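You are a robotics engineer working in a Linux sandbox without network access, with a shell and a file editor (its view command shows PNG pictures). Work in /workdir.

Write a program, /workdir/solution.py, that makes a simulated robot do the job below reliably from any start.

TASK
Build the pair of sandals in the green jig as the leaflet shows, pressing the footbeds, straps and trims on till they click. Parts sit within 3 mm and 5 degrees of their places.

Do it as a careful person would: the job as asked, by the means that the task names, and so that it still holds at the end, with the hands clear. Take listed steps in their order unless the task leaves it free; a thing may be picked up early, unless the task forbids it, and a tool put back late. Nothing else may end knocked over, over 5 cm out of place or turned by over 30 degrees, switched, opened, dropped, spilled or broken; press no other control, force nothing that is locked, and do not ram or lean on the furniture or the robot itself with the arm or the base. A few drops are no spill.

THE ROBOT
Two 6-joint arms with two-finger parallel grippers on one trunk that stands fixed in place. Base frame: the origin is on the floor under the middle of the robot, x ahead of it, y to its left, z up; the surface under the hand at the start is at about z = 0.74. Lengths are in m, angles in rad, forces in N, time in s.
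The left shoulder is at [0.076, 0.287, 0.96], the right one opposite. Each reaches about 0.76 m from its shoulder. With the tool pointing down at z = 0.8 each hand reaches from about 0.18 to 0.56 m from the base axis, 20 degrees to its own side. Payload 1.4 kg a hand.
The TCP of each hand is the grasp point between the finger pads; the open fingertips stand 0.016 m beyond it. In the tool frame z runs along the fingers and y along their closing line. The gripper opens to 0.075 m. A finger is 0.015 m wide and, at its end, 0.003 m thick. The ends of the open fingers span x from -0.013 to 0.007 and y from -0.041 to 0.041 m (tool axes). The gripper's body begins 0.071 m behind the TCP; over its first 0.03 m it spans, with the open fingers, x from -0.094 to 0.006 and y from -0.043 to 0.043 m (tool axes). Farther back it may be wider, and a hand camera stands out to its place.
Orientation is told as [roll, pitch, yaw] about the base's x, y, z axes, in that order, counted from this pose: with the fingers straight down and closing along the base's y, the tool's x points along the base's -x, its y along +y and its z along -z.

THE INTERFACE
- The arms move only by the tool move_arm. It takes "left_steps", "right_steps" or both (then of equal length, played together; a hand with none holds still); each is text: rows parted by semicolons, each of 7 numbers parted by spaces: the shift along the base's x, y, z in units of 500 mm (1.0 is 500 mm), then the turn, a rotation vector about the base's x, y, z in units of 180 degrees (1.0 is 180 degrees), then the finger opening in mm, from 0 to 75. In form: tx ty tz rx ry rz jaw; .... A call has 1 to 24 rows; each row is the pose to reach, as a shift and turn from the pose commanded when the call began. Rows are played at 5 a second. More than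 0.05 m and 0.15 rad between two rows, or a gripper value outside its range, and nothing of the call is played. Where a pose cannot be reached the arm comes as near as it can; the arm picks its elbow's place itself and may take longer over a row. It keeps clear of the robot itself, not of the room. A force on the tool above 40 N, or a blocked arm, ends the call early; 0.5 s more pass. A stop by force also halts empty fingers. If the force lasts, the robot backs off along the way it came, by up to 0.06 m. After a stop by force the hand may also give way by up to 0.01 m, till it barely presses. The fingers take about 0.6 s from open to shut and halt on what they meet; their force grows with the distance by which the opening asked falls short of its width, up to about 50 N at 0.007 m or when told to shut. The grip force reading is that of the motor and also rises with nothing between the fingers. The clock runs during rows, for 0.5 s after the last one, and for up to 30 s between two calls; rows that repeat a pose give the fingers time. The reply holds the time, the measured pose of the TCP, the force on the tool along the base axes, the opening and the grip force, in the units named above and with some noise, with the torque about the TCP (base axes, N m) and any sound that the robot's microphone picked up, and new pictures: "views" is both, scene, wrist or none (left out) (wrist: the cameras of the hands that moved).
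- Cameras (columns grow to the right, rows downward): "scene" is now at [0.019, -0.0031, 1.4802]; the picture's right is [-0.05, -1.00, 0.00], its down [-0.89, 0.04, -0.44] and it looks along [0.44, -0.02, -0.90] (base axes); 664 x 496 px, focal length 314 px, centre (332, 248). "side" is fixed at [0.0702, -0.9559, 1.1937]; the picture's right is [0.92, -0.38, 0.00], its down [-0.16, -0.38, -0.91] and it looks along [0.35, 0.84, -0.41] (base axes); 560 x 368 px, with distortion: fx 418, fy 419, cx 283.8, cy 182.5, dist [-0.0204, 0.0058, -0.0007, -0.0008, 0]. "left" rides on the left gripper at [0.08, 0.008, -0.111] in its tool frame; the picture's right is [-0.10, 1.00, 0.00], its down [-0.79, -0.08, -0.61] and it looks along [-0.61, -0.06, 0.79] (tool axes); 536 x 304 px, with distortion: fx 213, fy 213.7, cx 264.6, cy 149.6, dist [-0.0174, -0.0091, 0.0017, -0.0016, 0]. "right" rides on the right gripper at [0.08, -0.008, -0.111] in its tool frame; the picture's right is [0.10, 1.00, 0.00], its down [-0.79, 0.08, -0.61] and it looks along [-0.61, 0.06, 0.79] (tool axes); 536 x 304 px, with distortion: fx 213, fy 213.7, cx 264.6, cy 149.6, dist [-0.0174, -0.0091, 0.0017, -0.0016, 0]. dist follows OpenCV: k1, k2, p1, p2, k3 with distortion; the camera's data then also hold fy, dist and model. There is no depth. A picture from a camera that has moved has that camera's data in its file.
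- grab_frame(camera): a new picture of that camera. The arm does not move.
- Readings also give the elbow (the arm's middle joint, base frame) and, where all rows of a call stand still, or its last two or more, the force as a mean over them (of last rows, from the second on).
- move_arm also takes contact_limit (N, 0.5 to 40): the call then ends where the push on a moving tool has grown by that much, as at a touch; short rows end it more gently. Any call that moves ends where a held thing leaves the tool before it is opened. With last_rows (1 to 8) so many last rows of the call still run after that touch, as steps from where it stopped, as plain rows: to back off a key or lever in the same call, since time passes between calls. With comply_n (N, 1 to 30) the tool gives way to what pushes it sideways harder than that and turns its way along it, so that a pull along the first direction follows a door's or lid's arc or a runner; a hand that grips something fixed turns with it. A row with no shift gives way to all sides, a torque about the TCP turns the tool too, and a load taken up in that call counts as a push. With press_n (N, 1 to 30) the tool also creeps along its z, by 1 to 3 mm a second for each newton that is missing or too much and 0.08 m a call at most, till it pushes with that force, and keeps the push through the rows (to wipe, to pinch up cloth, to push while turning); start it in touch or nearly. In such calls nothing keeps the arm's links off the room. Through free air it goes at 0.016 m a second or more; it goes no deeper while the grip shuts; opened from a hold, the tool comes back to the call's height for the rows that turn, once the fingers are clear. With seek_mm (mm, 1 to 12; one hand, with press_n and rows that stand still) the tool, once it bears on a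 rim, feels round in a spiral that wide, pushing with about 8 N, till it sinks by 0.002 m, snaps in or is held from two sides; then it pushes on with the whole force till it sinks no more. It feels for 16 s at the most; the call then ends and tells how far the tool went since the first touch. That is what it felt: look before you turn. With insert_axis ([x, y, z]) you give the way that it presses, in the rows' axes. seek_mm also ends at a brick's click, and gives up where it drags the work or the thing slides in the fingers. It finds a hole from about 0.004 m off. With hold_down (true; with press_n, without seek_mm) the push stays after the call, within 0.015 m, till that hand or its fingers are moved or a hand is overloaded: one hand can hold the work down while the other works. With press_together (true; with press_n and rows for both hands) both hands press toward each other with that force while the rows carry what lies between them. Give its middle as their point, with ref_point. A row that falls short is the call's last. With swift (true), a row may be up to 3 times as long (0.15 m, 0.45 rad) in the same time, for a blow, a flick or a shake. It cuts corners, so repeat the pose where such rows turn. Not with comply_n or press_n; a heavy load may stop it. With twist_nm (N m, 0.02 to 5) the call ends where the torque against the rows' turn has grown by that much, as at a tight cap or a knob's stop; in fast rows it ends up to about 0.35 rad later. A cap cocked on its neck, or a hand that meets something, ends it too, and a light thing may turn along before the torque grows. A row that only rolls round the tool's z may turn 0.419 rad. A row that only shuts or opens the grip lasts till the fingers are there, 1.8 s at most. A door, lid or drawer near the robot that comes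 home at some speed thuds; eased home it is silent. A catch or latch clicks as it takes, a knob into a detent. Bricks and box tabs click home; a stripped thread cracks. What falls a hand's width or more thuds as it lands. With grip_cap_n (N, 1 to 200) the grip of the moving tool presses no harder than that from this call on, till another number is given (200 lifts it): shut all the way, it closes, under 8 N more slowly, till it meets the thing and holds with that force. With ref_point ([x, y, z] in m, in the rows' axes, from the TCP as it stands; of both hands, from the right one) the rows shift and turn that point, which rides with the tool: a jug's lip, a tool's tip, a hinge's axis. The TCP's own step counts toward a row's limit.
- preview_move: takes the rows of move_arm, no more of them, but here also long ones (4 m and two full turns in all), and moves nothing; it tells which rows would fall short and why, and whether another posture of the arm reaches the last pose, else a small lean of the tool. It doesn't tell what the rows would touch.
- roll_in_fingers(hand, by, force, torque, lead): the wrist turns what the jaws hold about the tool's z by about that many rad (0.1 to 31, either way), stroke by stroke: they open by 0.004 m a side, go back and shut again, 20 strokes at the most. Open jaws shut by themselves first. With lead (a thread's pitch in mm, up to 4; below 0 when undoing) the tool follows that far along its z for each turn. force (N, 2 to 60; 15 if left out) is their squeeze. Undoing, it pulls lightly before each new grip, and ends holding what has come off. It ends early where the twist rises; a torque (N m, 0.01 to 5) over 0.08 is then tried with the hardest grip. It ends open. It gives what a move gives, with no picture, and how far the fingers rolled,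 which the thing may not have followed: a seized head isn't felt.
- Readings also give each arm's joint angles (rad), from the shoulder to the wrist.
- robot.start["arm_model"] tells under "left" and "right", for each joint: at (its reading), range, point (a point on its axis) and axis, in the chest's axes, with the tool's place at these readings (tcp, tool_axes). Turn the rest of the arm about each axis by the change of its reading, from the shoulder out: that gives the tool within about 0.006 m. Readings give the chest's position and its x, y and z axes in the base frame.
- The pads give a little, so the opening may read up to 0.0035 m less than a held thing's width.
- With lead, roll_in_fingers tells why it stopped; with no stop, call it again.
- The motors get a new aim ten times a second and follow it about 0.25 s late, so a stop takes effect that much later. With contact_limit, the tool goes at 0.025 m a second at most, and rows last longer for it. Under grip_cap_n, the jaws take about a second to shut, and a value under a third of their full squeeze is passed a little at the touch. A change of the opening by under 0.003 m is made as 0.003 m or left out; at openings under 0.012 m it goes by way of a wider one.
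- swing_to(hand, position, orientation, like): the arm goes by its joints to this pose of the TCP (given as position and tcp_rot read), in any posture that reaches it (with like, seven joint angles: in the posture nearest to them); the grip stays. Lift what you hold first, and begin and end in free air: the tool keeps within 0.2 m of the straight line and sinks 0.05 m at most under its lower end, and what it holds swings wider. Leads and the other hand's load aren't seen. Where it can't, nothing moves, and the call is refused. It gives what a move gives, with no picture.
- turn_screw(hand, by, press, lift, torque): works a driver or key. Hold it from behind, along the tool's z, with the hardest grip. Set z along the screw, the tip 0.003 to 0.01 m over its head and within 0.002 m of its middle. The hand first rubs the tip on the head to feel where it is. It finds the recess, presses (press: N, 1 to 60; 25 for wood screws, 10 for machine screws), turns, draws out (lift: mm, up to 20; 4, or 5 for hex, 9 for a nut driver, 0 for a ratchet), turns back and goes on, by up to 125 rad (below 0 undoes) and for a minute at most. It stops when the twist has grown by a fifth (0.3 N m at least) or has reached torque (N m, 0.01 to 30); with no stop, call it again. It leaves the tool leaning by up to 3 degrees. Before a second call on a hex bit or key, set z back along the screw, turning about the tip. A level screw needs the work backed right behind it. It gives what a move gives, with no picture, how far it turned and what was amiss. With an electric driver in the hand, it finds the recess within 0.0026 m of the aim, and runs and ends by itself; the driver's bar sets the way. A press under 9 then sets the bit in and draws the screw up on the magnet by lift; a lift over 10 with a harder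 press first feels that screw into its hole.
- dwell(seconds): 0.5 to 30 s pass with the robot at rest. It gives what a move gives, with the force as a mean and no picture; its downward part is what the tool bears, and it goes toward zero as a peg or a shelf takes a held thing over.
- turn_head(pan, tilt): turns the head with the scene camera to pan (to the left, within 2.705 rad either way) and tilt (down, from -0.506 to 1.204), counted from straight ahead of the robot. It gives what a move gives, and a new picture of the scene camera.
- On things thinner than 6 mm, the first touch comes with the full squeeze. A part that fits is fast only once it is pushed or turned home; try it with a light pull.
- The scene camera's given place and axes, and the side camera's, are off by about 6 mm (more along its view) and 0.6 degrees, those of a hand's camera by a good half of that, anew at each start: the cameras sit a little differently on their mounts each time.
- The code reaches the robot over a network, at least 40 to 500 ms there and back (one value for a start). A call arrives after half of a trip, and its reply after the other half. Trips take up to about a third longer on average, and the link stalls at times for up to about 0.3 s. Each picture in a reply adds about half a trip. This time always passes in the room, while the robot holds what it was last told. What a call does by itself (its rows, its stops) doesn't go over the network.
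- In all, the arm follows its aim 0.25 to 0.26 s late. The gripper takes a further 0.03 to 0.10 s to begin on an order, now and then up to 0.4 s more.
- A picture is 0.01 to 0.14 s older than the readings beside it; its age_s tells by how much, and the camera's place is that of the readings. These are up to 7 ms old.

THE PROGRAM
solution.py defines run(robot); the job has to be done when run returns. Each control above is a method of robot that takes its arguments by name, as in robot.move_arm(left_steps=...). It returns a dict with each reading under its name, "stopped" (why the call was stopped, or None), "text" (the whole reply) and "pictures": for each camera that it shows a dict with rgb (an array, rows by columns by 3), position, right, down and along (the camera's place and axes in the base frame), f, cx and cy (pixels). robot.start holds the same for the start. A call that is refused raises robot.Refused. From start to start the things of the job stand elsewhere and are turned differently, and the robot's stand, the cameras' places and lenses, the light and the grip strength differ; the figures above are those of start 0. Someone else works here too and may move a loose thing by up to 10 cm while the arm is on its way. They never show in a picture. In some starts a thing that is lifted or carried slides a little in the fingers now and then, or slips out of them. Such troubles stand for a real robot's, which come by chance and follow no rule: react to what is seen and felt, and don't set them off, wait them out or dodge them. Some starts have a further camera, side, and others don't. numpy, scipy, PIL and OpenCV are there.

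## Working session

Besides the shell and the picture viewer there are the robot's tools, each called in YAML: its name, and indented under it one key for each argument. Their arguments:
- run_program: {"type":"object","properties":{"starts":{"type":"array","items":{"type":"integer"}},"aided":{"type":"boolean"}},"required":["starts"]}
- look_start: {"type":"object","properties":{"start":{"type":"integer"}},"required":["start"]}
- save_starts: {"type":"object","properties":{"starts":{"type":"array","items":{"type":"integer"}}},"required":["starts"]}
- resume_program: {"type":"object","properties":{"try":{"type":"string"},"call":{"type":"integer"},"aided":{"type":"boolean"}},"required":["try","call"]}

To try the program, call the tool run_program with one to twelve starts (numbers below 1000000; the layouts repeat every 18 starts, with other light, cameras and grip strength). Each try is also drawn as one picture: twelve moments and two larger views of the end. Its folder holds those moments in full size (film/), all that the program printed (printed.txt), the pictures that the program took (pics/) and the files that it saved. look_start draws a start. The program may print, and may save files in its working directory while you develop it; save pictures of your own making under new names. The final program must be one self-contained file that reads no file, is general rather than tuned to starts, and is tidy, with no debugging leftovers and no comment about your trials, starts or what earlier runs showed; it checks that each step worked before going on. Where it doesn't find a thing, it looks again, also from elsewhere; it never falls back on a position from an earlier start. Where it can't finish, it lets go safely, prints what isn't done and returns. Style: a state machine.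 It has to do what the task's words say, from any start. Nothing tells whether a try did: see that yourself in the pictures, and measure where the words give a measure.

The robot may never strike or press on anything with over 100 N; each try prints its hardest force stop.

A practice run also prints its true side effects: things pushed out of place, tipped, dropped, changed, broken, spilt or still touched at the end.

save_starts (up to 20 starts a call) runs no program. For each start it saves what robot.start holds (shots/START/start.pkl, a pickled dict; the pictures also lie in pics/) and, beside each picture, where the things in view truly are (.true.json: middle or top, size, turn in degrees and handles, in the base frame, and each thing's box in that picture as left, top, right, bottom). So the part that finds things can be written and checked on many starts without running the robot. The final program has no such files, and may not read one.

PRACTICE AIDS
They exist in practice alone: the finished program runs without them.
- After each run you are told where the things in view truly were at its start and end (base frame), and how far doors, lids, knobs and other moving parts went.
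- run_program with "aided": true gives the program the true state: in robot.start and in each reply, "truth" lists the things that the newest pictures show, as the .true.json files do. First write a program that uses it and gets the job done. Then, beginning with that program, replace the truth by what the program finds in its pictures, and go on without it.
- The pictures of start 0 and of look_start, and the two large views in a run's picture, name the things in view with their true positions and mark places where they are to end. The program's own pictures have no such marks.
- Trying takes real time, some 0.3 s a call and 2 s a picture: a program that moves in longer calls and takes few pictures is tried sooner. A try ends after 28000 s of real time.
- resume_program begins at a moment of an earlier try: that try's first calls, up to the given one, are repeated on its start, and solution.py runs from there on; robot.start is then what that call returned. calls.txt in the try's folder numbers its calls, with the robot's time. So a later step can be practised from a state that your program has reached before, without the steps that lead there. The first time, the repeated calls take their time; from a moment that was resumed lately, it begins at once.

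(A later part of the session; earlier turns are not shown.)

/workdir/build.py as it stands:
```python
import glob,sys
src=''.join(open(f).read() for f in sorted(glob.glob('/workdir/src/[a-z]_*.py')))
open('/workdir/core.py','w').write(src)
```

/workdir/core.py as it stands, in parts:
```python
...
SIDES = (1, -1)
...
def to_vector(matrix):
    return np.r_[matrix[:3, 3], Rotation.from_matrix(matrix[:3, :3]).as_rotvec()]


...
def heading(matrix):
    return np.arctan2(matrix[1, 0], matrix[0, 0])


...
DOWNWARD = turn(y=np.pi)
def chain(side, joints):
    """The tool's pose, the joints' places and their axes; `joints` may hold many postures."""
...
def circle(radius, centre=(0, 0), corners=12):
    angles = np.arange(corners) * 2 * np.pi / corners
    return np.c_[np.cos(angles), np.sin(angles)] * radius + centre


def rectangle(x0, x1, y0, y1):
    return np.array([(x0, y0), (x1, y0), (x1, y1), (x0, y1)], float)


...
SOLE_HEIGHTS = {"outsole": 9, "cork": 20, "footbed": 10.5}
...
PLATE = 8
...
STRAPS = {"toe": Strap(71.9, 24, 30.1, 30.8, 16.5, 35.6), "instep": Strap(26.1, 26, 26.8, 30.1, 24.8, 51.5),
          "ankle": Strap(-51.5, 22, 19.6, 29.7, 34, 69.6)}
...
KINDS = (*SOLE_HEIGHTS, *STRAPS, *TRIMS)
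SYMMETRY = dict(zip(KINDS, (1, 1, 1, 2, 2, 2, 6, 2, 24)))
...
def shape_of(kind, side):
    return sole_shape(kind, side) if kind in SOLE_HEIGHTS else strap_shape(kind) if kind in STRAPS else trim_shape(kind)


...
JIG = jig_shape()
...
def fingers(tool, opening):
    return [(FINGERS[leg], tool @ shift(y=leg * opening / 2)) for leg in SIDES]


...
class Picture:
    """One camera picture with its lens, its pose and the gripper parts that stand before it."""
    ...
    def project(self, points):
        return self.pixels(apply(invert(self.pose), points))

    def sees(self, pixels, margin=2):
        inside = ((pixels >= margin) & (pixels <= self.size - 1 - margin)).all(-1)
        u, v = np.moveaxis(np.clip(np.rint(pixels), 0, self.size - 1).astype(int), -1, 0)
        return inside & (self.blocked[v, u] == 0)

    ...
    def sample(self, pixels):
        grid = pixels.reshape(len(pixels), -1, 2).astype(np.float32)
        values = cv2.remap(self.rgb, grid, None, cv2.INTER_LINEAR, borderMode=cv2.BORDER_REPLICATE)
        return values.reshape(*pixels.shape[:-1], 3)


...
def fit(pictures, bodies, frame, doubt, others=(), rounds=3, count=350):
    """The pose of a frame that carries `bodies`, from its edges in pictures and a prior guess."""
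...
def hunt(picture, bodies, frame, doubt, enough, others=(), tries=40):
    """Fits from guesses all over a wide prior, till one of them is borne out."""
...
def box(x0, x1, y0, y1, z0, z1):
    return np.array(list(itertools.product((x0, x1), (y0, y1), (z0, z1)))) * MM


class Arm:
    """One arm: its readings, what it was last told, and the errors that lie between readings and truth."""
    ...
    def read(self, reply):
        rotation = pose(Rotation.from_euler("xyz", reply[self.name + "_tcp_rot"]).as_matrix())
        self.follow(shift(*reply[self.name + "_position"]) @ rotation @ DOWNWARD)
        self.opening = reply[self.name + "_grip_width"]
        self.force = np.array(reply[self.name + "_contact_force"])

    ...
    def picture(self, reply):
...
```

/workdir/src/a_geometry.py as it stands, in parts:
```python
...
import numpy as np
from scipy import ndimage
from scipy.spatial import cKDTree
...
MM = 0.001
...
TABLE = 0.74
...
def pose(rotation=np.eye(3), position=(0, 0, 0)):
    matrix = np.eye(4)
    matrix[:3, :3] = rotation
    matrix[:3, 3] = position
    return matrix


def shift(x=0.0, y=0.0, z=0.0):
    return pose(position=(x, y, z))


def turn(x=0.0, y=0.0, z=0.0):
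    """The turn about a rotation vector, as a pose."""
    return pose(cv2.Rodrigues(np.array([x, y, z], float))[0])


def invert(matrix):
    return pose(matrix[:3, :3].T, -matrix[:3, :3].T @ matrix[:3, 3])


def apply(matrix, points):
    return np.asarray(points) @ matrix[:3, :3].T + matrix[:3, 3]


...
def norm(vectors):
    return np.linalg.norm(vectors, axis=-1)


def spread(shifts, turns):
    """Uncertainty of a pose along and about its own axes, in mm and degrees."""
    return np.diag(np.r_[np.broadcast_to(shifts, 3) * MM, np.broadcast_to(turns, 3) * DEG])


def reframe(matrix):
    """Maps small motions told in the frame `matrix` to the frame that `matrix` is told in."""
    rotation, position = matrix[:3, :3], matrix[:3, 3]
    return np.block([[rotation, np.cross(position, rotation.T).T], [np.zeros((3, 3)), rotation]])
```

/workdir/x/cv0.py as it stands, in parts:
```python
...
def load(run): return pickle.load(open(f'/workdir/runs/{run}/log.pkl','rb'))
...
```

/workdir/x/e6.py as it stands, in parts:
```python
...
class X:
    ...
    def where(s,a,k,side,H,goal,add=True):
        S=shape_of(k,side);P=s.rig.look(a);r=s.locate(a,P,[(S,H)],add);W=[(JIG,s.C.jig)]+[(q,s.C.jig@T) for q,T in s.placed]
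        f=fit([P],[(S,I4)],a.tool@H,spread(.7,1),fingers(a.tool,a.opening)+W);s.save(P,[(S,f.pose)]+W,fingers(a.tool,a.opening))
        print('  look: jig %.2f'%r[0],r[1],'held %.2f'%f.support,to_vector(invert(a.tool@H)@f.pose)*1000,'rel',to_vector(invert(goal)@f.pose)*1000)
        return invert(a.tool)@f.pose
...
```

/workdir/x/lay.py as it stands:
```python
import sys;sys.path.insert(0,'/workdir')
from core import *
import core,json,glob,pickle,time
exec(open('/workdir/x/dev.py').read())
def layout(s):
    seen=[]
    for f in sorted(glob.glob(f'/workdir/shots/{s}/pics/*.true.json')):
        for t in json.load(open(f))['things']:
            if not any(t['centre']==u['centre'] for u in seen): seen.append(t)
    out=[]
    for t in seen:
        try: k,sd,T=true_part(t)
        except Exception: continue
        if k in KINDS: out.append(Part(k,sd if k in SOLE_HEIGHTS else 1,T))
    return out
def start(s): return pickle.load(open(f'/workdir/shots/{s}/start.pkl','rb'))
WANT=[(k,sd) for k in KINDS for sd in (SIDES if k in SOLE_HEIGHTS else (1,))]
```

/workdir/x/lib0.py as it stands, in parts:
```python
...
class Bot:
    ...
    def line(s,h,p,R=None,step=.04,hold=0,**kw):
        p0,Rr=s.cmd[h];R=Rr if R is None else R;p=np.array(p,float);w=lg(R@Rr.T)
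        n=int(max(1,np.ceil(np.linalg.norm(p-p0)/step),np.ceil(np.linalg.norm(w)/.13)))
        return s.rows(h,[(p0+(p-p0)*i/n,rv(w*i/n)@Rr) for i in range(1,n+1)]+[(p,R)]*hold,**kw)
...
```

View /workdir/v/a.png

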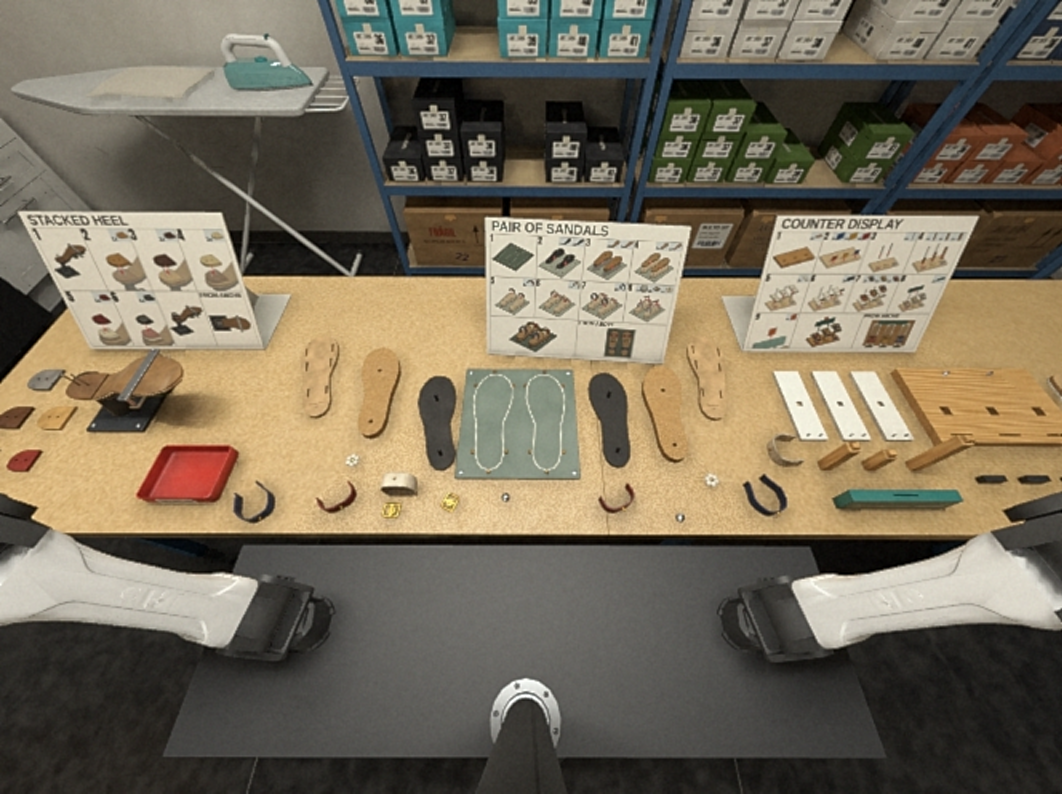

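```bash
cd /workdir && python3 - <<'EOF'
import re
s=open('src/a_geometry.py').read()
s=s.replace("from scipy import ndimage","from scipy import fft, ndimage")
open('src/a_geometry.py','w').write(s)
EOF
cat > src/f_finder.py <<'EOF'


# ---------------------------------------------------------------- finding parts on the bench

WHITENING = np.array([[0.3, 0.4, 0.3], [2.5, -2.5, 0], [0, 1.8, -1.8]], np.float32)


def logarithm(colours):
    return np.log(colours).astype(np.float32) @ WHITENING.T


def blur(image, width):
    return cv2.GaussianBlur(image, (0, 0), max(width, 0.1), borderType=cv2.BORDER_REPLICATE)


class Overhead:
    """A square patch of a picture laid flat on the bench, with slow changes of light taken out."""

    HALO = 8 * MM

    def __init__(self, picture, centre, size, pitch):
        self.eye, self.pitch, self.size = picture.pose[:3, 3], pitch, size
        steps = (np.arange(size) - size // 2) * pitch
        self.corner = np.asarray(centre) + steps[0]
        x, y = np.meshgrid(steps + centre[0], steps + centre[1])
        local = apply(invert(picture.pose), np.stack([x, y, np.full_like(x, TABLE)], -1))
        pixels = picture.pixels(local)
        valid = (picture.sees(pixels) & (local[..., 2] > 0.03)).astype(np.float32)
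        middle = size // 2
        grain = pitch / np.sqrt(abs(np.linalg.det([pixels[middle + 1, middle] - pixels[middle, middle],
                                                   pixels[middle, middle + 1] - pixels[middle, middle]])) + 1e-6)
        self.softness = np.hypot(min(0.7 * grain / pitch, 3), 0.7)
        self.seen = valid.mean()
        colours = blur(logarithm(picture.sample(pixels) + 8), 0.7) * valid[..., None]
        slow = blur(colours, self.HALO / pitch) / (blur(valid, self.HALO / pitch)[..., None] + 1e-6)
        detail = (colours - slow) * valid[..., None]
        self.spectra = self.transform(detail, (detail ** 2).sum(-1), valid)

    def transform(self, *layers):
        return fft.rfft2(np.moveaxis(np.dstack(layers), -1, 0), (self.size, self.size))

    def template(self, shape, placement):
        """How the part would look here, the zone that tells of it, and the corner of both."""
        points = apply(placement, shape.points)
        flat = self.eye[:2] + (points - self.eye)[:, :2] * (self.eye[2] - TABLE) / (self.eye[2] - points[:, 2:])
        margin = 0.5 * self.HALO + 2 * self.pitch
        corner = np.minimum(flat.min(0), points[:, :2].min(0)) - margin
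        size = np.clip((flat.max(0) + margin - corner) / self.pitch + 1, 1, self.size).astype(int)
        canvas = np.zeros((2 * size[1], 2 * size[0], 4), np.float32)
        facing = ((shape.normals @ placement[:3, :3].T) * (self.eye - points[shape.faces[:, 0]])).sum(1) > 0
        order = np.flatnonzero(facing)[np.argsort(points[shape.faces[facing], 2].mean(1))]
        triangles = np.rint((((flat - corner) / self.pitch) * 2 + 0.5) * 16).astype(np.int32)[shape.faces[order]]
        shades = np.c_[shape.shades(placement)[order] - 1, np.ones(len(order))]
        for triangle, shade in zip(triangles, shades.tolist()):
            cv2.fillConvexPoly(canvas, triangle, shade, cv2.LINE_8, 4)
        canvas = cv2.resize(canvas, tuple(size.tolist()), interpolation=cv2.INTER_AREA)
        colours = logarithm(1 + 0.92 * blur(canvas[..., :3], self.softness))
        detail = colours - cv2.GaussianBlur(colours, (0, 0), self.HALO / self.pitch, borderType=cv2.BORDER_CONSTANT)
        zone = np.minimum(blur(canvas[..., 3], 0.25 * margin / self.pitch + 0.5) * 5, 1)
        return detail, zone, corner

    def match(self, shape, placement):
        """Slides the part over the patch: the likeness (1 at best) at each place, and the first place's shift."""
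        detail, zone, corner = self.template(shape, placement)
        own = (detail ** 2).sum(-1) * zone
        products = self.spectra * self.transform(detail * zone[..., None], zone, 0.6 * own).conj()
        shared, total = fft.irfft2([products[:3].sum(0), products[3:].sum(0)], (self.size, self.size))
        rows, columns = self.size + 1 - np.array(zone.shape)
        return (2 * shared / (total + 0.4 * own.sum()))[:rows, :columns], self.corner - corner


def stances(kind):
    """The ways in which a part rests on the bench, each with the turn after which it looks the same."""
    if kind in STRAPS:
        lying = shift(z=STRAPS[kind].band / 2 * MM) @ turn(y=np.pi / 2) @ shift(z=-STRAPS[kind].crown / 2 * MM)
        return [(lying, 2 * np.pi), (np.eye(4), np.pi)]
    return [(np.eye(4), 2 * np.pi / SYMMETRY[kind])]


@dataclass(eq=False)
class Part:
    kind: str
    side: int
    pose: np.ndarray
    doubt: np.ndarray = None
    likeness: float = 0.0

    @property
    def shape(self):
        return shape_of(self.kind, self.side)

    @property
    def points(self):
        return apply(self.pose, self.shape.points)

    @property
    def centre(self):
        return (self.points.min(0) + self.points.max(0)) / 2

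    def overlaps(self, other):
        hulls = [cv2.convexHull(part.points[:, :2].astype(np.float32) / MM) for part in (self, other)]
        return cv2.intersectConvexConvex(*hulls)[0] > 0.25 * min(map(cv2.contourArea, hulls))


def candidates(picture, wanted, centre):
    """The likeliest places of each wanted (kind, side) within about 0.1 m of a point on the bench."""
    found, views = [], {}
    for kind, side in wanted:
        shape = shape_of(kind, side)
        radius = norm(shape.points - shape.points.mean(0)).max()
        size, pitch = (120, 4 * MM) if kind in SOLE_HEIGHTS else (144, 2 * MM)
        view = views[pitch] = views.get(pitch) or Overhead(picture, centre, size, pitch)
        for stance, period in stances(kind) if view.seen > 0.02 else ():
            options = []
            count = int(np.ceil(period * radius / (3.6 * pitch)))
            for yaw in np.arange(count) * period / count:
                placement = shift(*centre, TABLE) @ turn(z=yaw) @ stance
                likeness, first = view.match(shape, placement)
                for _ in range(2):
                    best, place = cv2.minMaxLoc(likeness)[1::2]
                    if best > 0.3:
                        moved = shift(*first + np.array(place) * pitch) @ placement
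                        options.append(Part(kind, side, moved, likeness=best))
                    cv2.circle(likeness, place, int(min(radius, 0.04) / pitch), 0, -1)
            found += distinct(options)[:3]
    return found


def distinct(parts):
    kept = []
    for part in sorted(parts, key=lambda part: -part.likeness):
        if not any(part.overlaps(other) for other in kept):
            kept.append(part)
    return kept


def upright_doubt(placement, shifts, turns):
    """An uncertainty told along and about the base's axes, in the axes of a pose."""
    return reframe(pose(placement[:3, :3].T)) @ spread(shifts, turns)


def examine(picture, part):
    """Fits a candidate's edges and rates it anew."""
    found = fit([picture], [(part.shape, np.eye(4))], part.pose, upright_doubt(part.pose, (2, 2, 0.1), (0.1, 0.1, 3)),
                count=150)
    size, pitch = (144, 2 * MM) if part.kind in SOLE_HEIGHTS else (100, 1.5 * MM)
    better = Part(part.kind, part.side, found.pose, found.doubt)
    likeness, first = Overhead(picture, better.centre[:2], size, pitch).match(part.shape, found.pose)
    column, row = np.maximum(np.rint(-first / pitch).astype(int) - 1, 0)
    better.likeness = likeness[row:row + 3, column:column + 3].max(initial=0)
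    better.support = found.support
    return better
EOF
python3 build.py; cat > x/d3.py <<'EOF'
from lay import *
import sys
out={}
for s in map(int,sys.argv[2:]):
    P=Picture(start(s)['pictures']['scene']) if s<18 else Picture([l for l in pickle.load(open('/workdir/runs/016_start3/log.pkl','rb')) if l['n']=='turn_head'][0]['o']['pictures']['scene'])
    t=time.time();C=[]
    for x in (.25,.44,.63):
        for y in np.arange(-3,4)*.19: C+=candidates(P,WANT,(x,y))
    t1=time.time()
    D=[]
    for w in WANT:
        for p in distinct([c for c in C if (c.kind,c.side)==w])[:8]:
            q=examine(P,p);q.first=p.likeness;D.append(q)
    print(s,len(C),len(D),t1-t,time.time()-t1,flush=True);out[s]=[q.__dict__ for q in D]
pickle.dump(out,open(sys.argv[1],'wb'))
EOF
cd x; export OMP_NUM_THREADS=1 OPENBLAS_NUM_THREADS=1; (python3 d3.py /tmp/da.pkl 0 1 2 3 4 5 6 7 8 21 > /tmp/da.txt 2>&1 &) ; python3 d3.py /tmp/db.pkl 9 10 11 12 13 14 15 16 17 | tail -3; sleep 15; tail -3 /tmp/da.txt
```

```text
15 387 88 8.749667644500732 1.7447171211242676
16 396 88 8.557560682296753 1.6828937530517578
17 375 90 8.301092147827148 1.755239725112915
7 353 91 8.59266996383667 1.7056448459625244
8 407 84 8.41380262374878 1.6546411514282227
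21 440 93 8.597009897232056 1.6285011768341064
```

```bash
cd /workdir/x && cat > d4.py <<'EOF'
from lay import *
D={**pickle.load(open('/tmp/da.pkl','rb')),**pickle.load(open('/tmp/db.pkl','rb'))}
T={k:[] for k in KINDS};F={k:[] for k in KINDS};Wr={k:[] for k in KINDS}
for s,ds in D.items():
    tr=layout(s%18)
    for d in ds:
        p=Part(d['kind'],d['side'],d['pose']);row=(d['likeness'],d['support'],d['first'],s,*p.centre[:2])
        m=[t for t in tr if norm((t.centre-p.centre)[:2])<.025]
        ok=False
        if m and m[0].kind==p.kind and m[0].side==p.side:
            n=SYMMETRY[p.kind];ok=min(norm(to_vector(invert(m[0].pose@turn(z=2*np.pi*k/n))@p.pose)[3:]) for k in range(n))<.3
        (T if ok else Wr if any(t.overlaps(p) for t in tr) else F)[p.kind].append(row)
im=np.full((3*330,3*330,3),255,np.uint8)
for i,k in enumerate(KINDS):
    ox,oy=i%3*330+10,i//3*330+320
    cv2.rectangle(im,(ox,oy),(ox+300,oy-300),(0,0,0));cv2.putText(im,k+' %d'%len(T[k]),(ox+5,oy-280),0,.6,(0,0,0))
    for g in range(1,10): cv2.line(im,(ox+30*g,oy),(ox+30*g,oy-4),(0,0,0));cv2.line(im,(ox,oy-30*g),(ox+4,oy-30*g),(0,0,0))
    for R,c in((F,(0,0,255)),(Wr,(255,120,0)),(T,(0,160,0))):
        for r in R[k]: cv2.circle(im,(int(ox+300*r[0]),int(oy-300*r[1])),2,c,-1)
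cv2.imwrite('/workdir/v/a.png',im)
EOF
python3 d4.py
```

```text
(no output)
```

View /workdir/v/a.png

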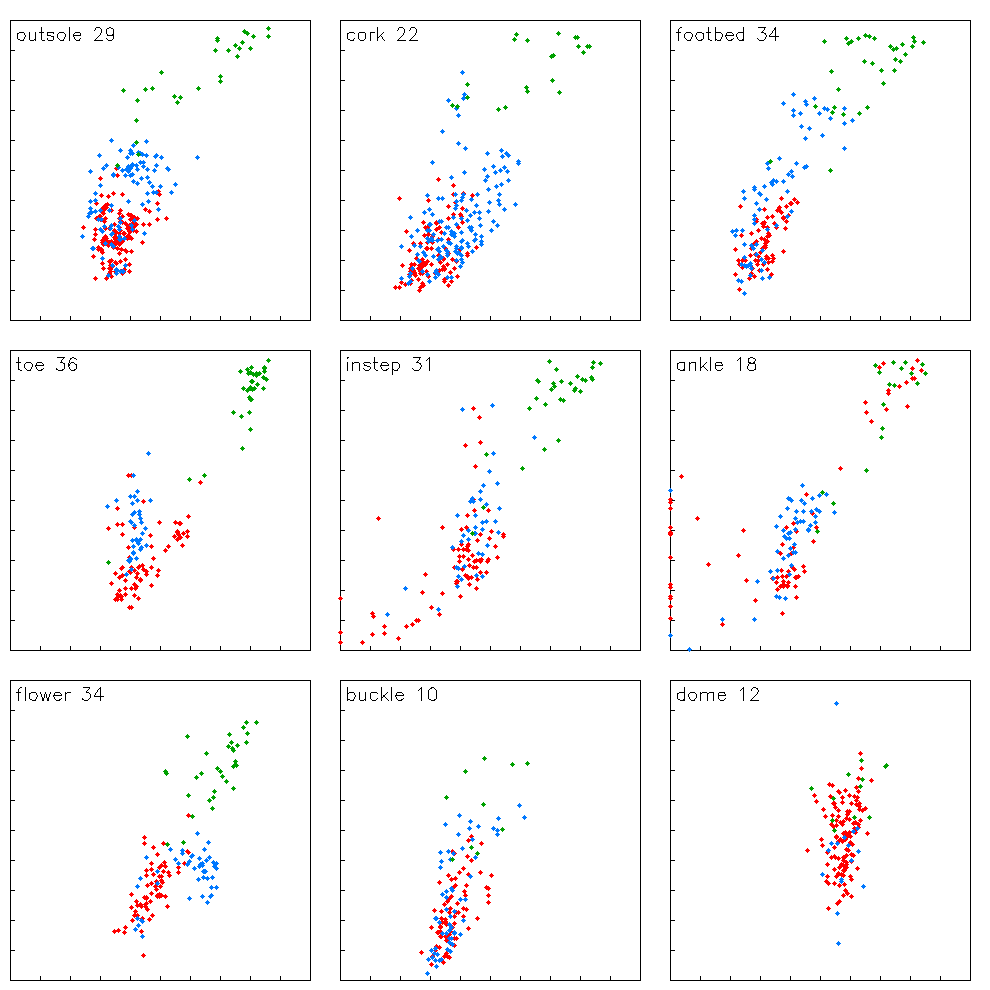

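```bash
cd /workdir/x && cat > h1.py <<'EOF'
from lay import *
ims=[]
B=[box(-94,6,-43,43,-71,-101),box(-80,-8,-36,36,-101,-200),box(6,70,-22,22,-105,-140)]
for s in range(18):
    st=start(s)
    if 'side' not in st['pictures']: continue
    P=Picture(st['pictures']['side'])
    sd=1 if P.pose[1,3]>0 else -1
    a=Arm(sd,st);u=P.project(apply(a.tool,(0,0,-.09)));z=4;r=75
    M=np.array([[z,0,r*z-u[0]*z],[0,z,r*z-u[1]*z]],float)
    im=cv2.warpAffine(np.clip(255*(P.rgb/255)**.6,0,255).astype(np.uint8),M,(2*r*z,2*r*z),flags=cv2.INTER_CUBIC)[...,::-1].copy()
    cam=apply(a.given_mount,box(-21,21,-21,21,-23,2))
    for b in B+[cam]:
        p=np.rint(P.project(apply(a.tool,b))@M[:,:2].T+M[:,2]).astype(int)
        for i in range(8):
            for k in (1,2,4): cv2.line(im,p[i],p[i^k],(0,255,255))
    for sh,T in fingers(a.tool,a.opening):
        for p in np.rint(P.project(apply(T,sh.points))@M[:,:2].T+M[:,2]).astype(int): cv2.circle(im,p,2,(0,0,255))
    ims.append(im);print(s,P.pose[:3,3])
cv2.imwrite('/workdir/v/a.png',np.vstack([np.hstack(ims[:2]),np.hstack(ims[2:4])]))
EOF
python3 h1.py
```

```text
0 [ 0.1 -1.   1.2]
1 [ 0.2 -1.1  1.2]
2 [0.9 0.9 1.4]
3 [0.1 1.  1.3]
4 [0.1 1.4 1.3]
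5 [0.1 1.1 1.3]
6 [-0.2  1.2  1.4]
7 [0.7 0.9 1.3]
8 [0.3 1.1 1.2]
9 [0.1 0.9 1.3]
10 [ 0.4 -1.   1.1]
11 [ 0.4 -1.4  1.3]
12 [ 0.6 -1.   1.1]
13 [-0.  -1.   1.1]
14 [ 0.3 -1.1  1.2]
15 [-0.   1.   1.1]
16 [1.2 0.5 1.4]
17 [0.2 1.1 1.1]
```

View /workdir/v/a.png

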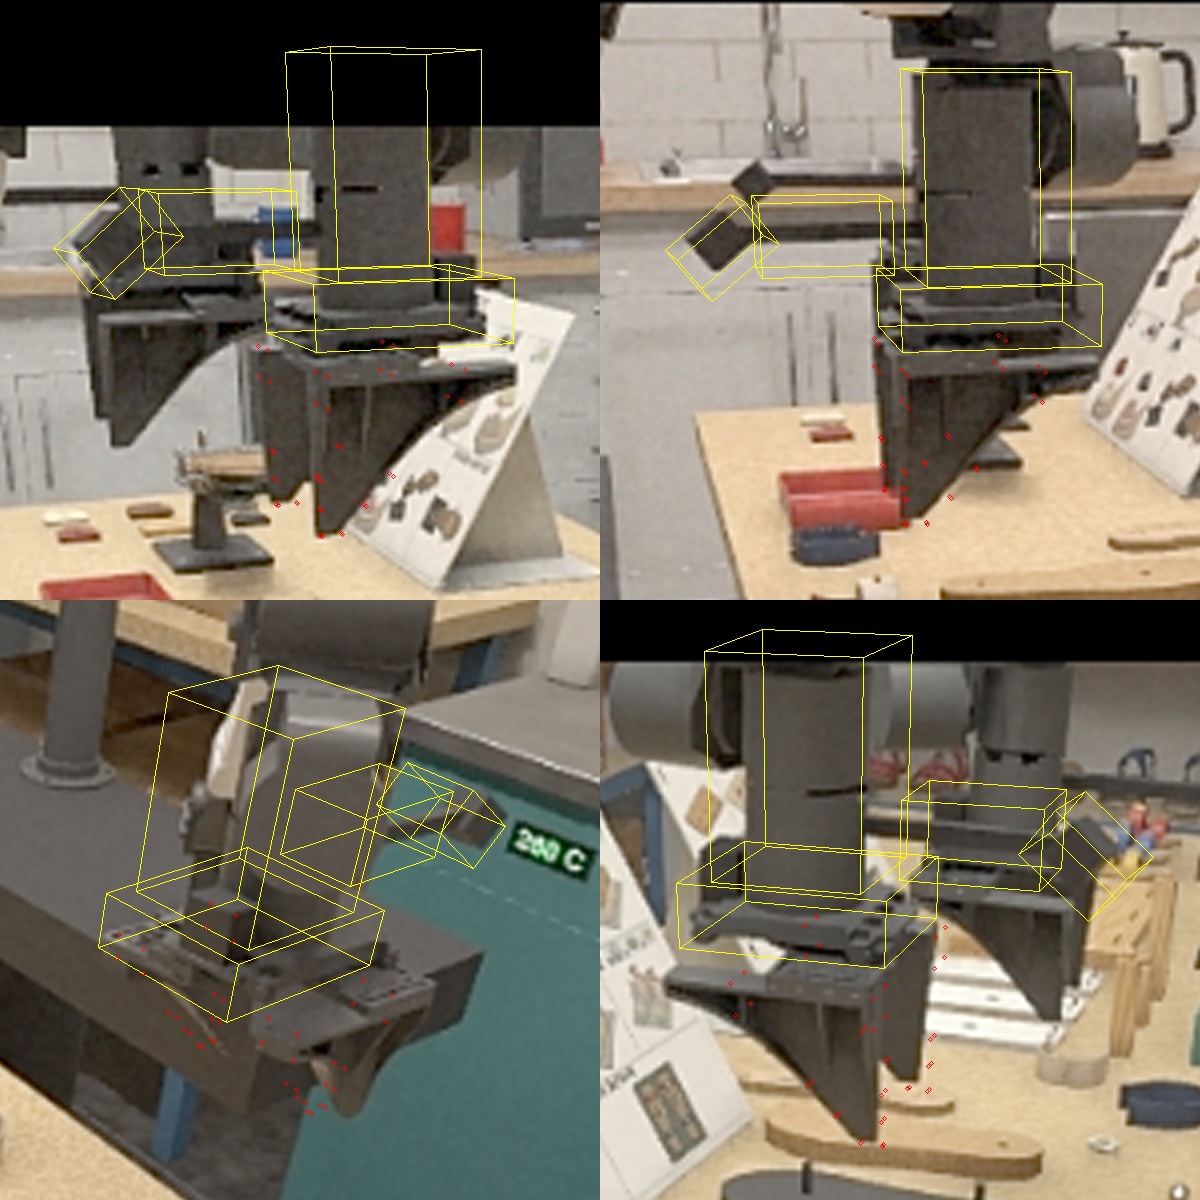

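```bash
cd /workdir/x && cat p2.py e7.py; head -8 p1.py
```

```text
import sys;sys.path.insert(0,'/workdir')
from core import *
import pickle
from scipy.optimize import minimize
np.set_printoptions(precision=3,suppress=True,linewidth=160)
X,Y=pickle.load(open('v/self.pkl','rb'))
def clear(p):
    xf,yh,z0,z1=p[:4];c=p[4:].reshape(-1,4);P=np.einsum('nij,kj->kni',X[:,:3],np.c_[c[:,:3],np.ones(len(c))])
    g=np.stack([P[...,0]-xf,abs(P[...,1])-yh,np.maximum(z0-P[...,2],P[...,2]-z1)],-1)
    return norm(np.maximum(g,0))+np.minimum(g.max(-1),0)-c[:,3:]
def loss(p,p0,w): 
    d=-.002*np.log(np.exp(-clear(p)/.002).sum(0));m=np.where(Y,d,-d)/w;return np.log1p(np.logaddexp(0,m)).sum()+((p-p0)**2).sum()/.03**2
for p0 in ([.12,.42,.89,.92, .08,0,-.11,.065, -.02,0,-.15,.08],[.12,.42,.89,.92, .08,0,-.11,.065,0,0,-.12,.07, -.06,.04,-.1,.06,-.06,-.04,-.1,.06,-.04,0,-.17,.07]):
    p=p0=np.array(p0)
    for w in (.01,.004,.002): p=minimize(loss,p,args=(p0,w)).x
    D=clear(p);d=D.min(0);print(p[:4],'\n',p[4:].reshape(-1,4),np.bincount(D.argmin(0)[Y==1]))
    print('wrong',((d<0)!=Y).sum(),'hit d pct',np.percentile(d[Y==1],[50,90,97,100]),'free',np.percentile(d[Y==0],[0,3,10]))
def run(robot):
    rig=Rig(robot);a=rig.arms[1];out=[];b=rig.arms[-1]
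    rig.sweep(b,[solve(-1,shift(.12,-.6,1.0)@turn(z=-1.3)@DOWNWARD)])
    start=chain(1,a.aim)[0];rng=np.random.default_rng(0)
    def prev(Ts):
        rows=[[*offset(start,T)/np.repeat((.5,np.pi),3),50] for T in Ts]
        o=robot.preview_move(left_steps='; '.join(' '.join('%.5f'%v for v in r) for r in rows));return o['text']
    while len(out)<450:
        x,y=rng.uniform(.14,.3),rng.uniform(-.15,.6);az=np.arctan2(y-.3,x-.06);yaw=az+rng.uniform(-2,2);t=rng.uniform(-.5,.6)
        G=turn(z=yaw)@turn(y=-t)@DOWNWARD
        Ts=[shift(x+.12,y,.95)@G]+[shift(x+d,y,.756)@G for d in np.linspace(.12,0,13)]
        if leeway(solve(1,np.array(Ts))).min()<.02: continue
        out.append((Ts,prev(Ts)))
    pickle.dump(out,open('prev.pkl','wb'))
import sys;sys.path.insert(0,'/workdir')
from core import *
import pickle,re,collections
D=pickle.load(open('runs/019_start3/prev.pkl','rb'))
print(collections.Counter(re.sub(r'[-\d.]+','',t.split('(')[1].split(';')[0]) if '(' in t else t for _,t in D))
X=[];Y=[]
for Ts,t in D:
    m=re.search(r'\(row (\d+): the arm would meet the robot',t)
```

```bash
cd /workdir && cat > src/h_space.py <<'EOF'


# ---------------------------------------------------------------- free space

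def row_of(start, end, radius, count):
    return np.c_[np.linspace(start, end, count), np.full(count, radius)]


@functools.cache
def hand_balls(opening):
    """The hand as balls (x, y, z, radius) in the tool's frame; `opening` in whole mm."""
    finger = np.vstack([row_of((-3.4, 1.5, 14.3), (4.2, 1.5, 14.3), 1.5, 3), row_of((-8, 2, 8), (3.7, 2, 8), 2, 3),
                        row_of((-13, 2.6, 2), (3, 2.6, 2), 2.6, 3), row_of((-19, 3.2, -6), (3, 3.2, -6), 3, 3),
                        row_of((-27, 5, -15), (2, 5, -15), 4, 4), row_of((-34, 7.5, -26), (0, 7.5, -26), 6, 4),
                        row_of((-44, 10, -40), (-2, 10, -40), 8, 4), row_of((-83, 12, -60), (-4, 12, -58), 10, 6)])
    finger[:, 1] += opening / 2
    body = [row_of((-76, y, -86), (-12, y, -86), 22, 3) for y in (-26, 0, 26)]
    wrist = row_of((-44, 0, -120), (-44, 0, -210), 38, 3)
    camera = [row_of((5, 0, -123), (55, 0, -123), 14, 3), [(87, 0, -121, 25)]]
    return np.vstack([finger, finger * (1, -1, 1, 1), *body, wrist, *camera]) * MM
EOF
python3 build.py; cat > x/p3.py <<'EOF'
import sys;sys.path.insert(0,'/workdir')
from core import *
import pickle
from scipy.optimize import minimize
np.set_printoptions(precision=3,suppress=True,linewidth=160)
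X,Y=pickle.load(open('/workdir/v/self.pkl','rb'))
c=hand_balls(50).copy();c[-1]=(.087,.009,-.121,.022);P=np.einsum('nij,kj->kni',X[:,:3],np.c_[c[:,:3],np.ones(len(c))]);print(len(c),len(Y),Y.sum())
def clear(p):
    xf,yh,z0,z1,m=p
    g=np.stack([P[...,0]-xf,abs(P[...,1])-yh,np.maximum(z0-P[...,2],P[...,2]-z1)],-1)
    return norm(np.maximum(g,0))+np.minimum(g.max(-1),0)-c[:,3:]-m
def loss(p,w): 
    d=clear(p).min(0);m=np.where(Y,d,-d)/w;return np.log1p(np.logaddexp(0,m)).sum()
for p in ([.15,.42,.82,.86,.005],[.13,.42,.82,.92,.02]):
    for w in (.01,.004,.002): p=minimize(loss,p,args=(w,),method='Nelder-Mead').x
    D=clear(p);d=D.min(0);print(p,np.unique(D.argmin(0)[Y==1],return_counts=True))
    print('wrong',((d<0)!=Y).sum(),'hit d pct',np.percentile(d[Y==1],[50,90,97,100]),'free',np.percentile(d[Y==0],[0,3,10]))
EOF
python3 x/p3.py
```

```text
76 852 206
[0.138 0.409 0.818 0.812 0.038] (array([20, 24, 25, 26, 27, 28, 29, 50, 54, 55, 57, 58, 59, 60, 61, 62, 66, 67, 68, 74, 75]), array([ 1,  3,  3,  1,  2,  1, 27,  1, 23,  1,  2,  3, 37, 20,  2,  1,  1,  2,  1,  1, 73]))
wrong 133 hit d pct [-0.004  0.005  0.009  0.013] free [-0.019 -0.011 -0.001]
[0.138 0.409 0.818 0.812 0.038] (array([20, 24, 25, 26, 27, 28, 29, 50, 54, 55, 57, 58, 59, 60, 61, 62, 66, 67, 68, 74, 75]), array([ 1,  3,  3,  1,  2,  1, 27,  1, 23,  1,  2,  3, 37, 20,  2,  1,  1,  2,  1,  1, 73]))
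wrong 133 hit d pct [-0.004  0.005  0.009  0.013] free [-0.019 -0.011 -0.001]
```

```bash
cd /workdir && cat > src/h_space.py <<'EOF'


# ---------------------------------------------------------------- free space

# The robot keeps these balls of its hands (x, y, z, radius) out of the box around its stand.
GUARDS = np.array([(88, 10, -129, 22), (88, -10, -129, 22), (-32, 0, -65, 77), (-75, 26, -76, 49), (-81, -43, -74, 32),
                   (-26, 6, -168, 55)]) * MM
STAND = np.array([(-0.3, -0.421, 0.821), (0.153, 0.421, 0.86)])
PARKED = {side: shift(0.12, 0.6 * side, 1.0) @ turn(z=1.3 * side) @ DOWNWARD for side in SIDES}


def row_of(start, end, radius, count):
    return np.c_[np.linspace(start, end, count), np.full(count, radius)]


def hand_balls(opening):
    """The hand as balls (x, y, z, radius) in the tool's frame, for one or many openings."""
    finger = np.vstack([row_of((-3.4, 1.5, 14.3), (4.2, 1.5, 14.3), 1.5, 3), row_of((-8, 2, 8), (3.7, 2, 8), 2, 3),
                        row_of((-13, 2.6, 2), (3, 2.6, 2), 2.6, 3), row_of((-19, 3.2, -6), (3, 3.2, -6), 3, 3),
                        row_of((-27, 5, -15), (2, 5, -15), 4, 4), row_of((-34, 7.5, -26), (0, 7.5, -26), 6, 4),
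                        row_of((-44, 10, -40), (-2, 10, -40), 8, 4), row_of((-83, 12, -60), (-4, 12, -58), 10, 6)])
    rest = np.vstack([*(row_of((-76, y, -86), (-12, y, -86), 22, 3) for y in (-26, 0, 26)),
                      row_of((-44, 0, -120), (-44, 0, -210), 38, 3), row_of((5, 0, -123), (55, 0, -123), 14, 3),
                      (87, 0, -121, 25)])
    balls = np.vstack([finger, finger * (1, -1, 1, 1), rest]) * MM
    travel = np.outer(np.repeat((0.5, -0.5, 0), (len(finger), len(finger), len(rest))), (0, 1, 0, 0))
    return balls + np.multiply.outer(opening, travel)


def carry(poses, balls):
    """Balls moved by each of many poses."""
    centres = balls[..., :3] @ np.swapaxes(poses[..., :3, :3], -1, -2) + poses[..., None, :3, 3]
    return np.concatenate([centres, np.broadcast_to(balls[..., 3:], (*centres.shape[:-1], 1))], -1)


def link_balls(side, joints):
    """The upper arm, the forearm and the wrist's motors as balls."""
    _, places, axes = chain(side, joints)
    centres = np.concatenate([np.linspace(places[..., 0, :], places[..., 2, :], 5, axis=-2),
                              np.linspace(places[..., 2, :], places[..., 3, :], 5, axis=-2)[..., 1:, :],
                              places[..., 4:5, :] + 0.045 * axes[..., 4:5, :]], -2)
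    return np.concatenate([centres, np.full((*centres.shape[:-1], 1), 0.045)], -1)


def gaps(first, second):
    """The least gap between two sets of balls; either may hold many sets."""
    a, b = first[..., :3], second[..., :3]
    squares = (a * a).sum(-1)[..., None] + (b * b).sum(-1)[..., None, :] - 2 * a @ np.swapaxes(b, -1, -2)
    return (np.sqrt(np.maximum(squares, 0)) - first[..., 3:] - second[..., None, :, 3]).min((-1, -2))


def stand_gap(tools):
    balls = carry(tools, GUARDS)
    beyond = np.maximum(STAND[0] - balls[..., :3], balls[..., :3] - STAND[1])
    return (norm(np.maximum(beyond, 0)) - balls[..., 3]).min(-1)


@functools.cache
def skin(shape, pitch):
    """Points all over a shape, about `pitch` apart, as balls of no size."""
    random, corners = np.random.default_rng(0), shape.points[shape.faces]
    areas = norm(np.cross(corners[:, 1] - corners[:, 0], corners[:, 2] - corners[:, 0]))
    faces = random.choice(len(areas), int(4 * areas.sum() / pitch ** 2) + 100, p=areas / areas.sum())
    points = np.vstack([shape.points, np.einsum("nk,nkc->nc", random.dirichlet((1, 1, 1), len(faces)), corners[faces])])
    return np.pad(points[np.unique(np.floor(points / pitch), axis=0, return_index=True)[1]], ((0, 0), (0, 1)))


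class Terrain:
    """The height of all that stands on the bench, widened by several margins."""

    PITCH, CORNER, SIZE = 2.5 * MM, np.array([0.0, -0.9]), (360, 720)
    MARGINS = np.array([1, 2, 3, 4, 6, 8, 11, 15, 20, 26, 33])

    def __init__(self, ground, bodies):
        heights = ground.copy()
        for shape, placement in bodies:
            corners = apply(placement, shape.points)[shape.faces]
            cells = np.rint((corners[..., :2] - self.CORNER) / self.PITCH * 16).astype(np.int32)[..., ::-1].copy()
            tops = corners[..., 2].max(1)
            layer = np.zeros_like(heights)
            for face in np.argsort(tops):
                cv2.fillConvexPoly(layer, cells[face], tops[face], cv2.LINE_8, 4)
            heights = np.maximum(heights, layer)
        levels = []
        for step in range(1, self.MARGINS[-1] + 1):
            heights = cv2.dilate(heights, cv2.getStructuringElement(cv2.MORPH_CROSS if step % 2 else 0, (3, 3)))
            if step in self.MARGINS:
                levels.append(heights)
        self.levels = np.array(levels)

    @classmethod
    def cells(cls, points):
        index = np.rint((points[..., :2] - cls.CORNER) / cls.PITCH).astype(int)
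        return tuple(np.moveaxis(np.clip(index, 0, np.subtract(cls.SIZE, 1)), -1, 0))

    @classmethod
    def grid(cls):
        cells = np.stack(np.indices(cls.SIZE), -1) * cls.PITCH + cls.CORNER
        return np.dstack([cells, np.full(cls.SIZE, TABLE)])

    def clearance(self, balls, beside, below):
        """How far each set of balls may sink before one comes within these margins of something."""
        wanted = (balls[..., 3] + beside) / self.PITCH - 0.5
        level = np.minimum(np.searchsorted(self.MARGINS, wanted), len(self.MARGINS) - 1)
        return (balls[..., 2] - balls[..., 3] - below - self.levels[(level, *self.cells(balls))]).min(-1)


class Bench:
    """Where the bench is bare, and how tall the strange things on it may be, from the head's picture."""

    def __init__(self, picture):
        self.picture = picture
        colours = logarithm(blur(picture.rgb, 1.5) + 8)
        grid = Terrain.grid()
        pixels = np.clip(np.rint(picture.project(grid)), 0, picture.size - 1).astype(int)
        middle = colours[pixels[120:280, 160:560, 1], pixels[120:280, 160:560, 0]].reshape(-1, 3)
        self.colour = np.median(middle, 0)
        change = colours - self.colour
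        bare = (norm(change[..., 1:]) < 0.25) & (abs(change[..., 0] + 0.1) < 0.4)
        bare = ndimage.binary_opening(bare, iterations=3)
        labels = ndimage.label(bare)[0]
        self.strange = (labels != np.bincount(labels[bare]).argmax()).astype(np.uint8)
        outline = cv2.convexHull(np.argwhere(self.strange[pixels[..., 1], pixels[..., 0]] == 0)[:, ::-1].astype(np.int32))
        self.area = cv2.fillConvexPoly(np.zeros(Terrain.SIZE, np.uint8), outline, 1)
        self.inner = cv2.erode(self.area, np.ones((13, 13), np.uint8))
        self.heights = None

    def explain(self, shape, placement):
        """Takes a known thing out of the strange ones."""
        hull = cv2.convexHull(np.rint(self.picture.project(apply(placement, shape.points))).astype(np.int32))
        cv2.fillConvexPoly(self.strange, hull, 0)
        cv2.polylines(self.strange, [hull], True, 0, 15)
        self.heights = None

    @property
    def ground(self):
        """A strange thing is taken to be as tall as its outline in the picture allows."""
        if self.heights is None:
            strange = ndimage.binary_opening(self.strange, iterations=3)
            self.heights = np.full(Terrain.SIZE, TABLE, np.float32)
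            cells = np.nonzero(self.inner)
            points = Terrain.grid()[cells]
            for height in TABLE + np.arange(1, 27) * 0.01:
                u, v = np.clip(np.rint(self.picture.project(points)), 0, self.picture.size - 1).astype(int).T
                cells, points = tuple(index[strange[v, u]] for index in cells), points[strange[v, u]]
                self.heights[cells] = points[:, 2] = height
        return self.heights


def find_jig(picture):
    """The jig's pose from the green in the head's picture, or None."""
    grid = Terrain.grid()[80:300:2, 240:480:2] + (0, 0, PLATE * MM)
    red, green, blue = np.moveaxis(picture.sample(picture.project(grid)), -1, 0)
    greenish = ((green > 1.02 * red) & (green > 0.95 * blue) & (green > 50)).astype(np.float32)
    column, row = cv2.minMaxLoc(cv2.blur(greenish, (54, 50), borderType=cv2.BORDER_CONSTANT))[3]
    found = hunt(picture, [(JIG, np.eye(4))], shift(*grid[row, column]), spread((10, 10, 0.01), (0.01, 0.01, 3)), 0.7)
    return shift(*found.pose[:2, 3], TABLE + PLATE * MM) @ turn(z=heading(found.pose)) if found.support > 0.5 else None
EOF
python3 build.py; cat > x/h2.py <<'EOF'
from lay import *
ims=[]
for run in ('016_start3','006_start10','006_start1','007_start13'):
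    import os
    print(os.listdir('/workdir/runs/'+run)[:12])
L=pickle.load(open('/workdir/runs/016_start3/log.pkl','rb'))
Ps=[(3,Picture([l for l in L if l['n']=='turn_head'][0]['o']['pictures']['scene']))]+[(s,Picture(start(s)['pictures']['scene'])) for s in (4,10,16)]
for s,P in Ps:
    t=time.time();J=find_jig(P);B=Bench(P);B.explain(JIG,J);ps=layout(s)
    for p in ps: B.explain(p.shape,p.pose)
    g=B.ground;t1=time.time();T=Terrain(g,[(JIG,J)]+[(p.shape,p.pose) for p in ps]);print(to_vector(J)*1000,t1-t,time.time()-t1)
    im=cv2.applyColorMap((np.sqrt((T.levels[0]-TABLE).clip(0)/.26)*255).astype(np.uint8),cv2.COLORMAP_JET);im[B.inner==0]//=2
    ims.append(im[::-1,::-1])
cv2.imwrite('/workdir/v/a.png',np.vstack([np.hstack(ims[:2]),np.hstack(ims[2:4])]))
EOF
cd x; python3 h2.py
```

```text
['film', 'o012.png', 'o010.png', 'o026.png', 'calls.txt', 'o024.png', 'o006.png', 'solution.py', 'o005.png', 'o014.png', 'o011.png', 'o019.png']
['film', 'calls.txt', 'solution.py', 'printed.txt', 'pics', 'log.pkl', 'film.png']
['film', 'calls.txt', 'solution.py', 'printed.txt', 'pics', 'log.pkl', 'film.png']
['film', 'calls.txt', 'solution.py', 'printed.txt', 'pics', 'log.pkl', 'film.png']
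[448.   27.5 748.    0.    0.   -4.7] 0.25168371200561523 0.012197017669677734
[545.8  76.2 748.    0.    0.   12.6] 0.1516115665435791 0.014847040176391602
[405.6  69.1 748.    0.    0.   11.2] 0.20225763320922852 0.011168718338012695
[404.8 -24.7 748.    0.    0.    8.2] 0.2060708999633789 0.011604070663452148
```

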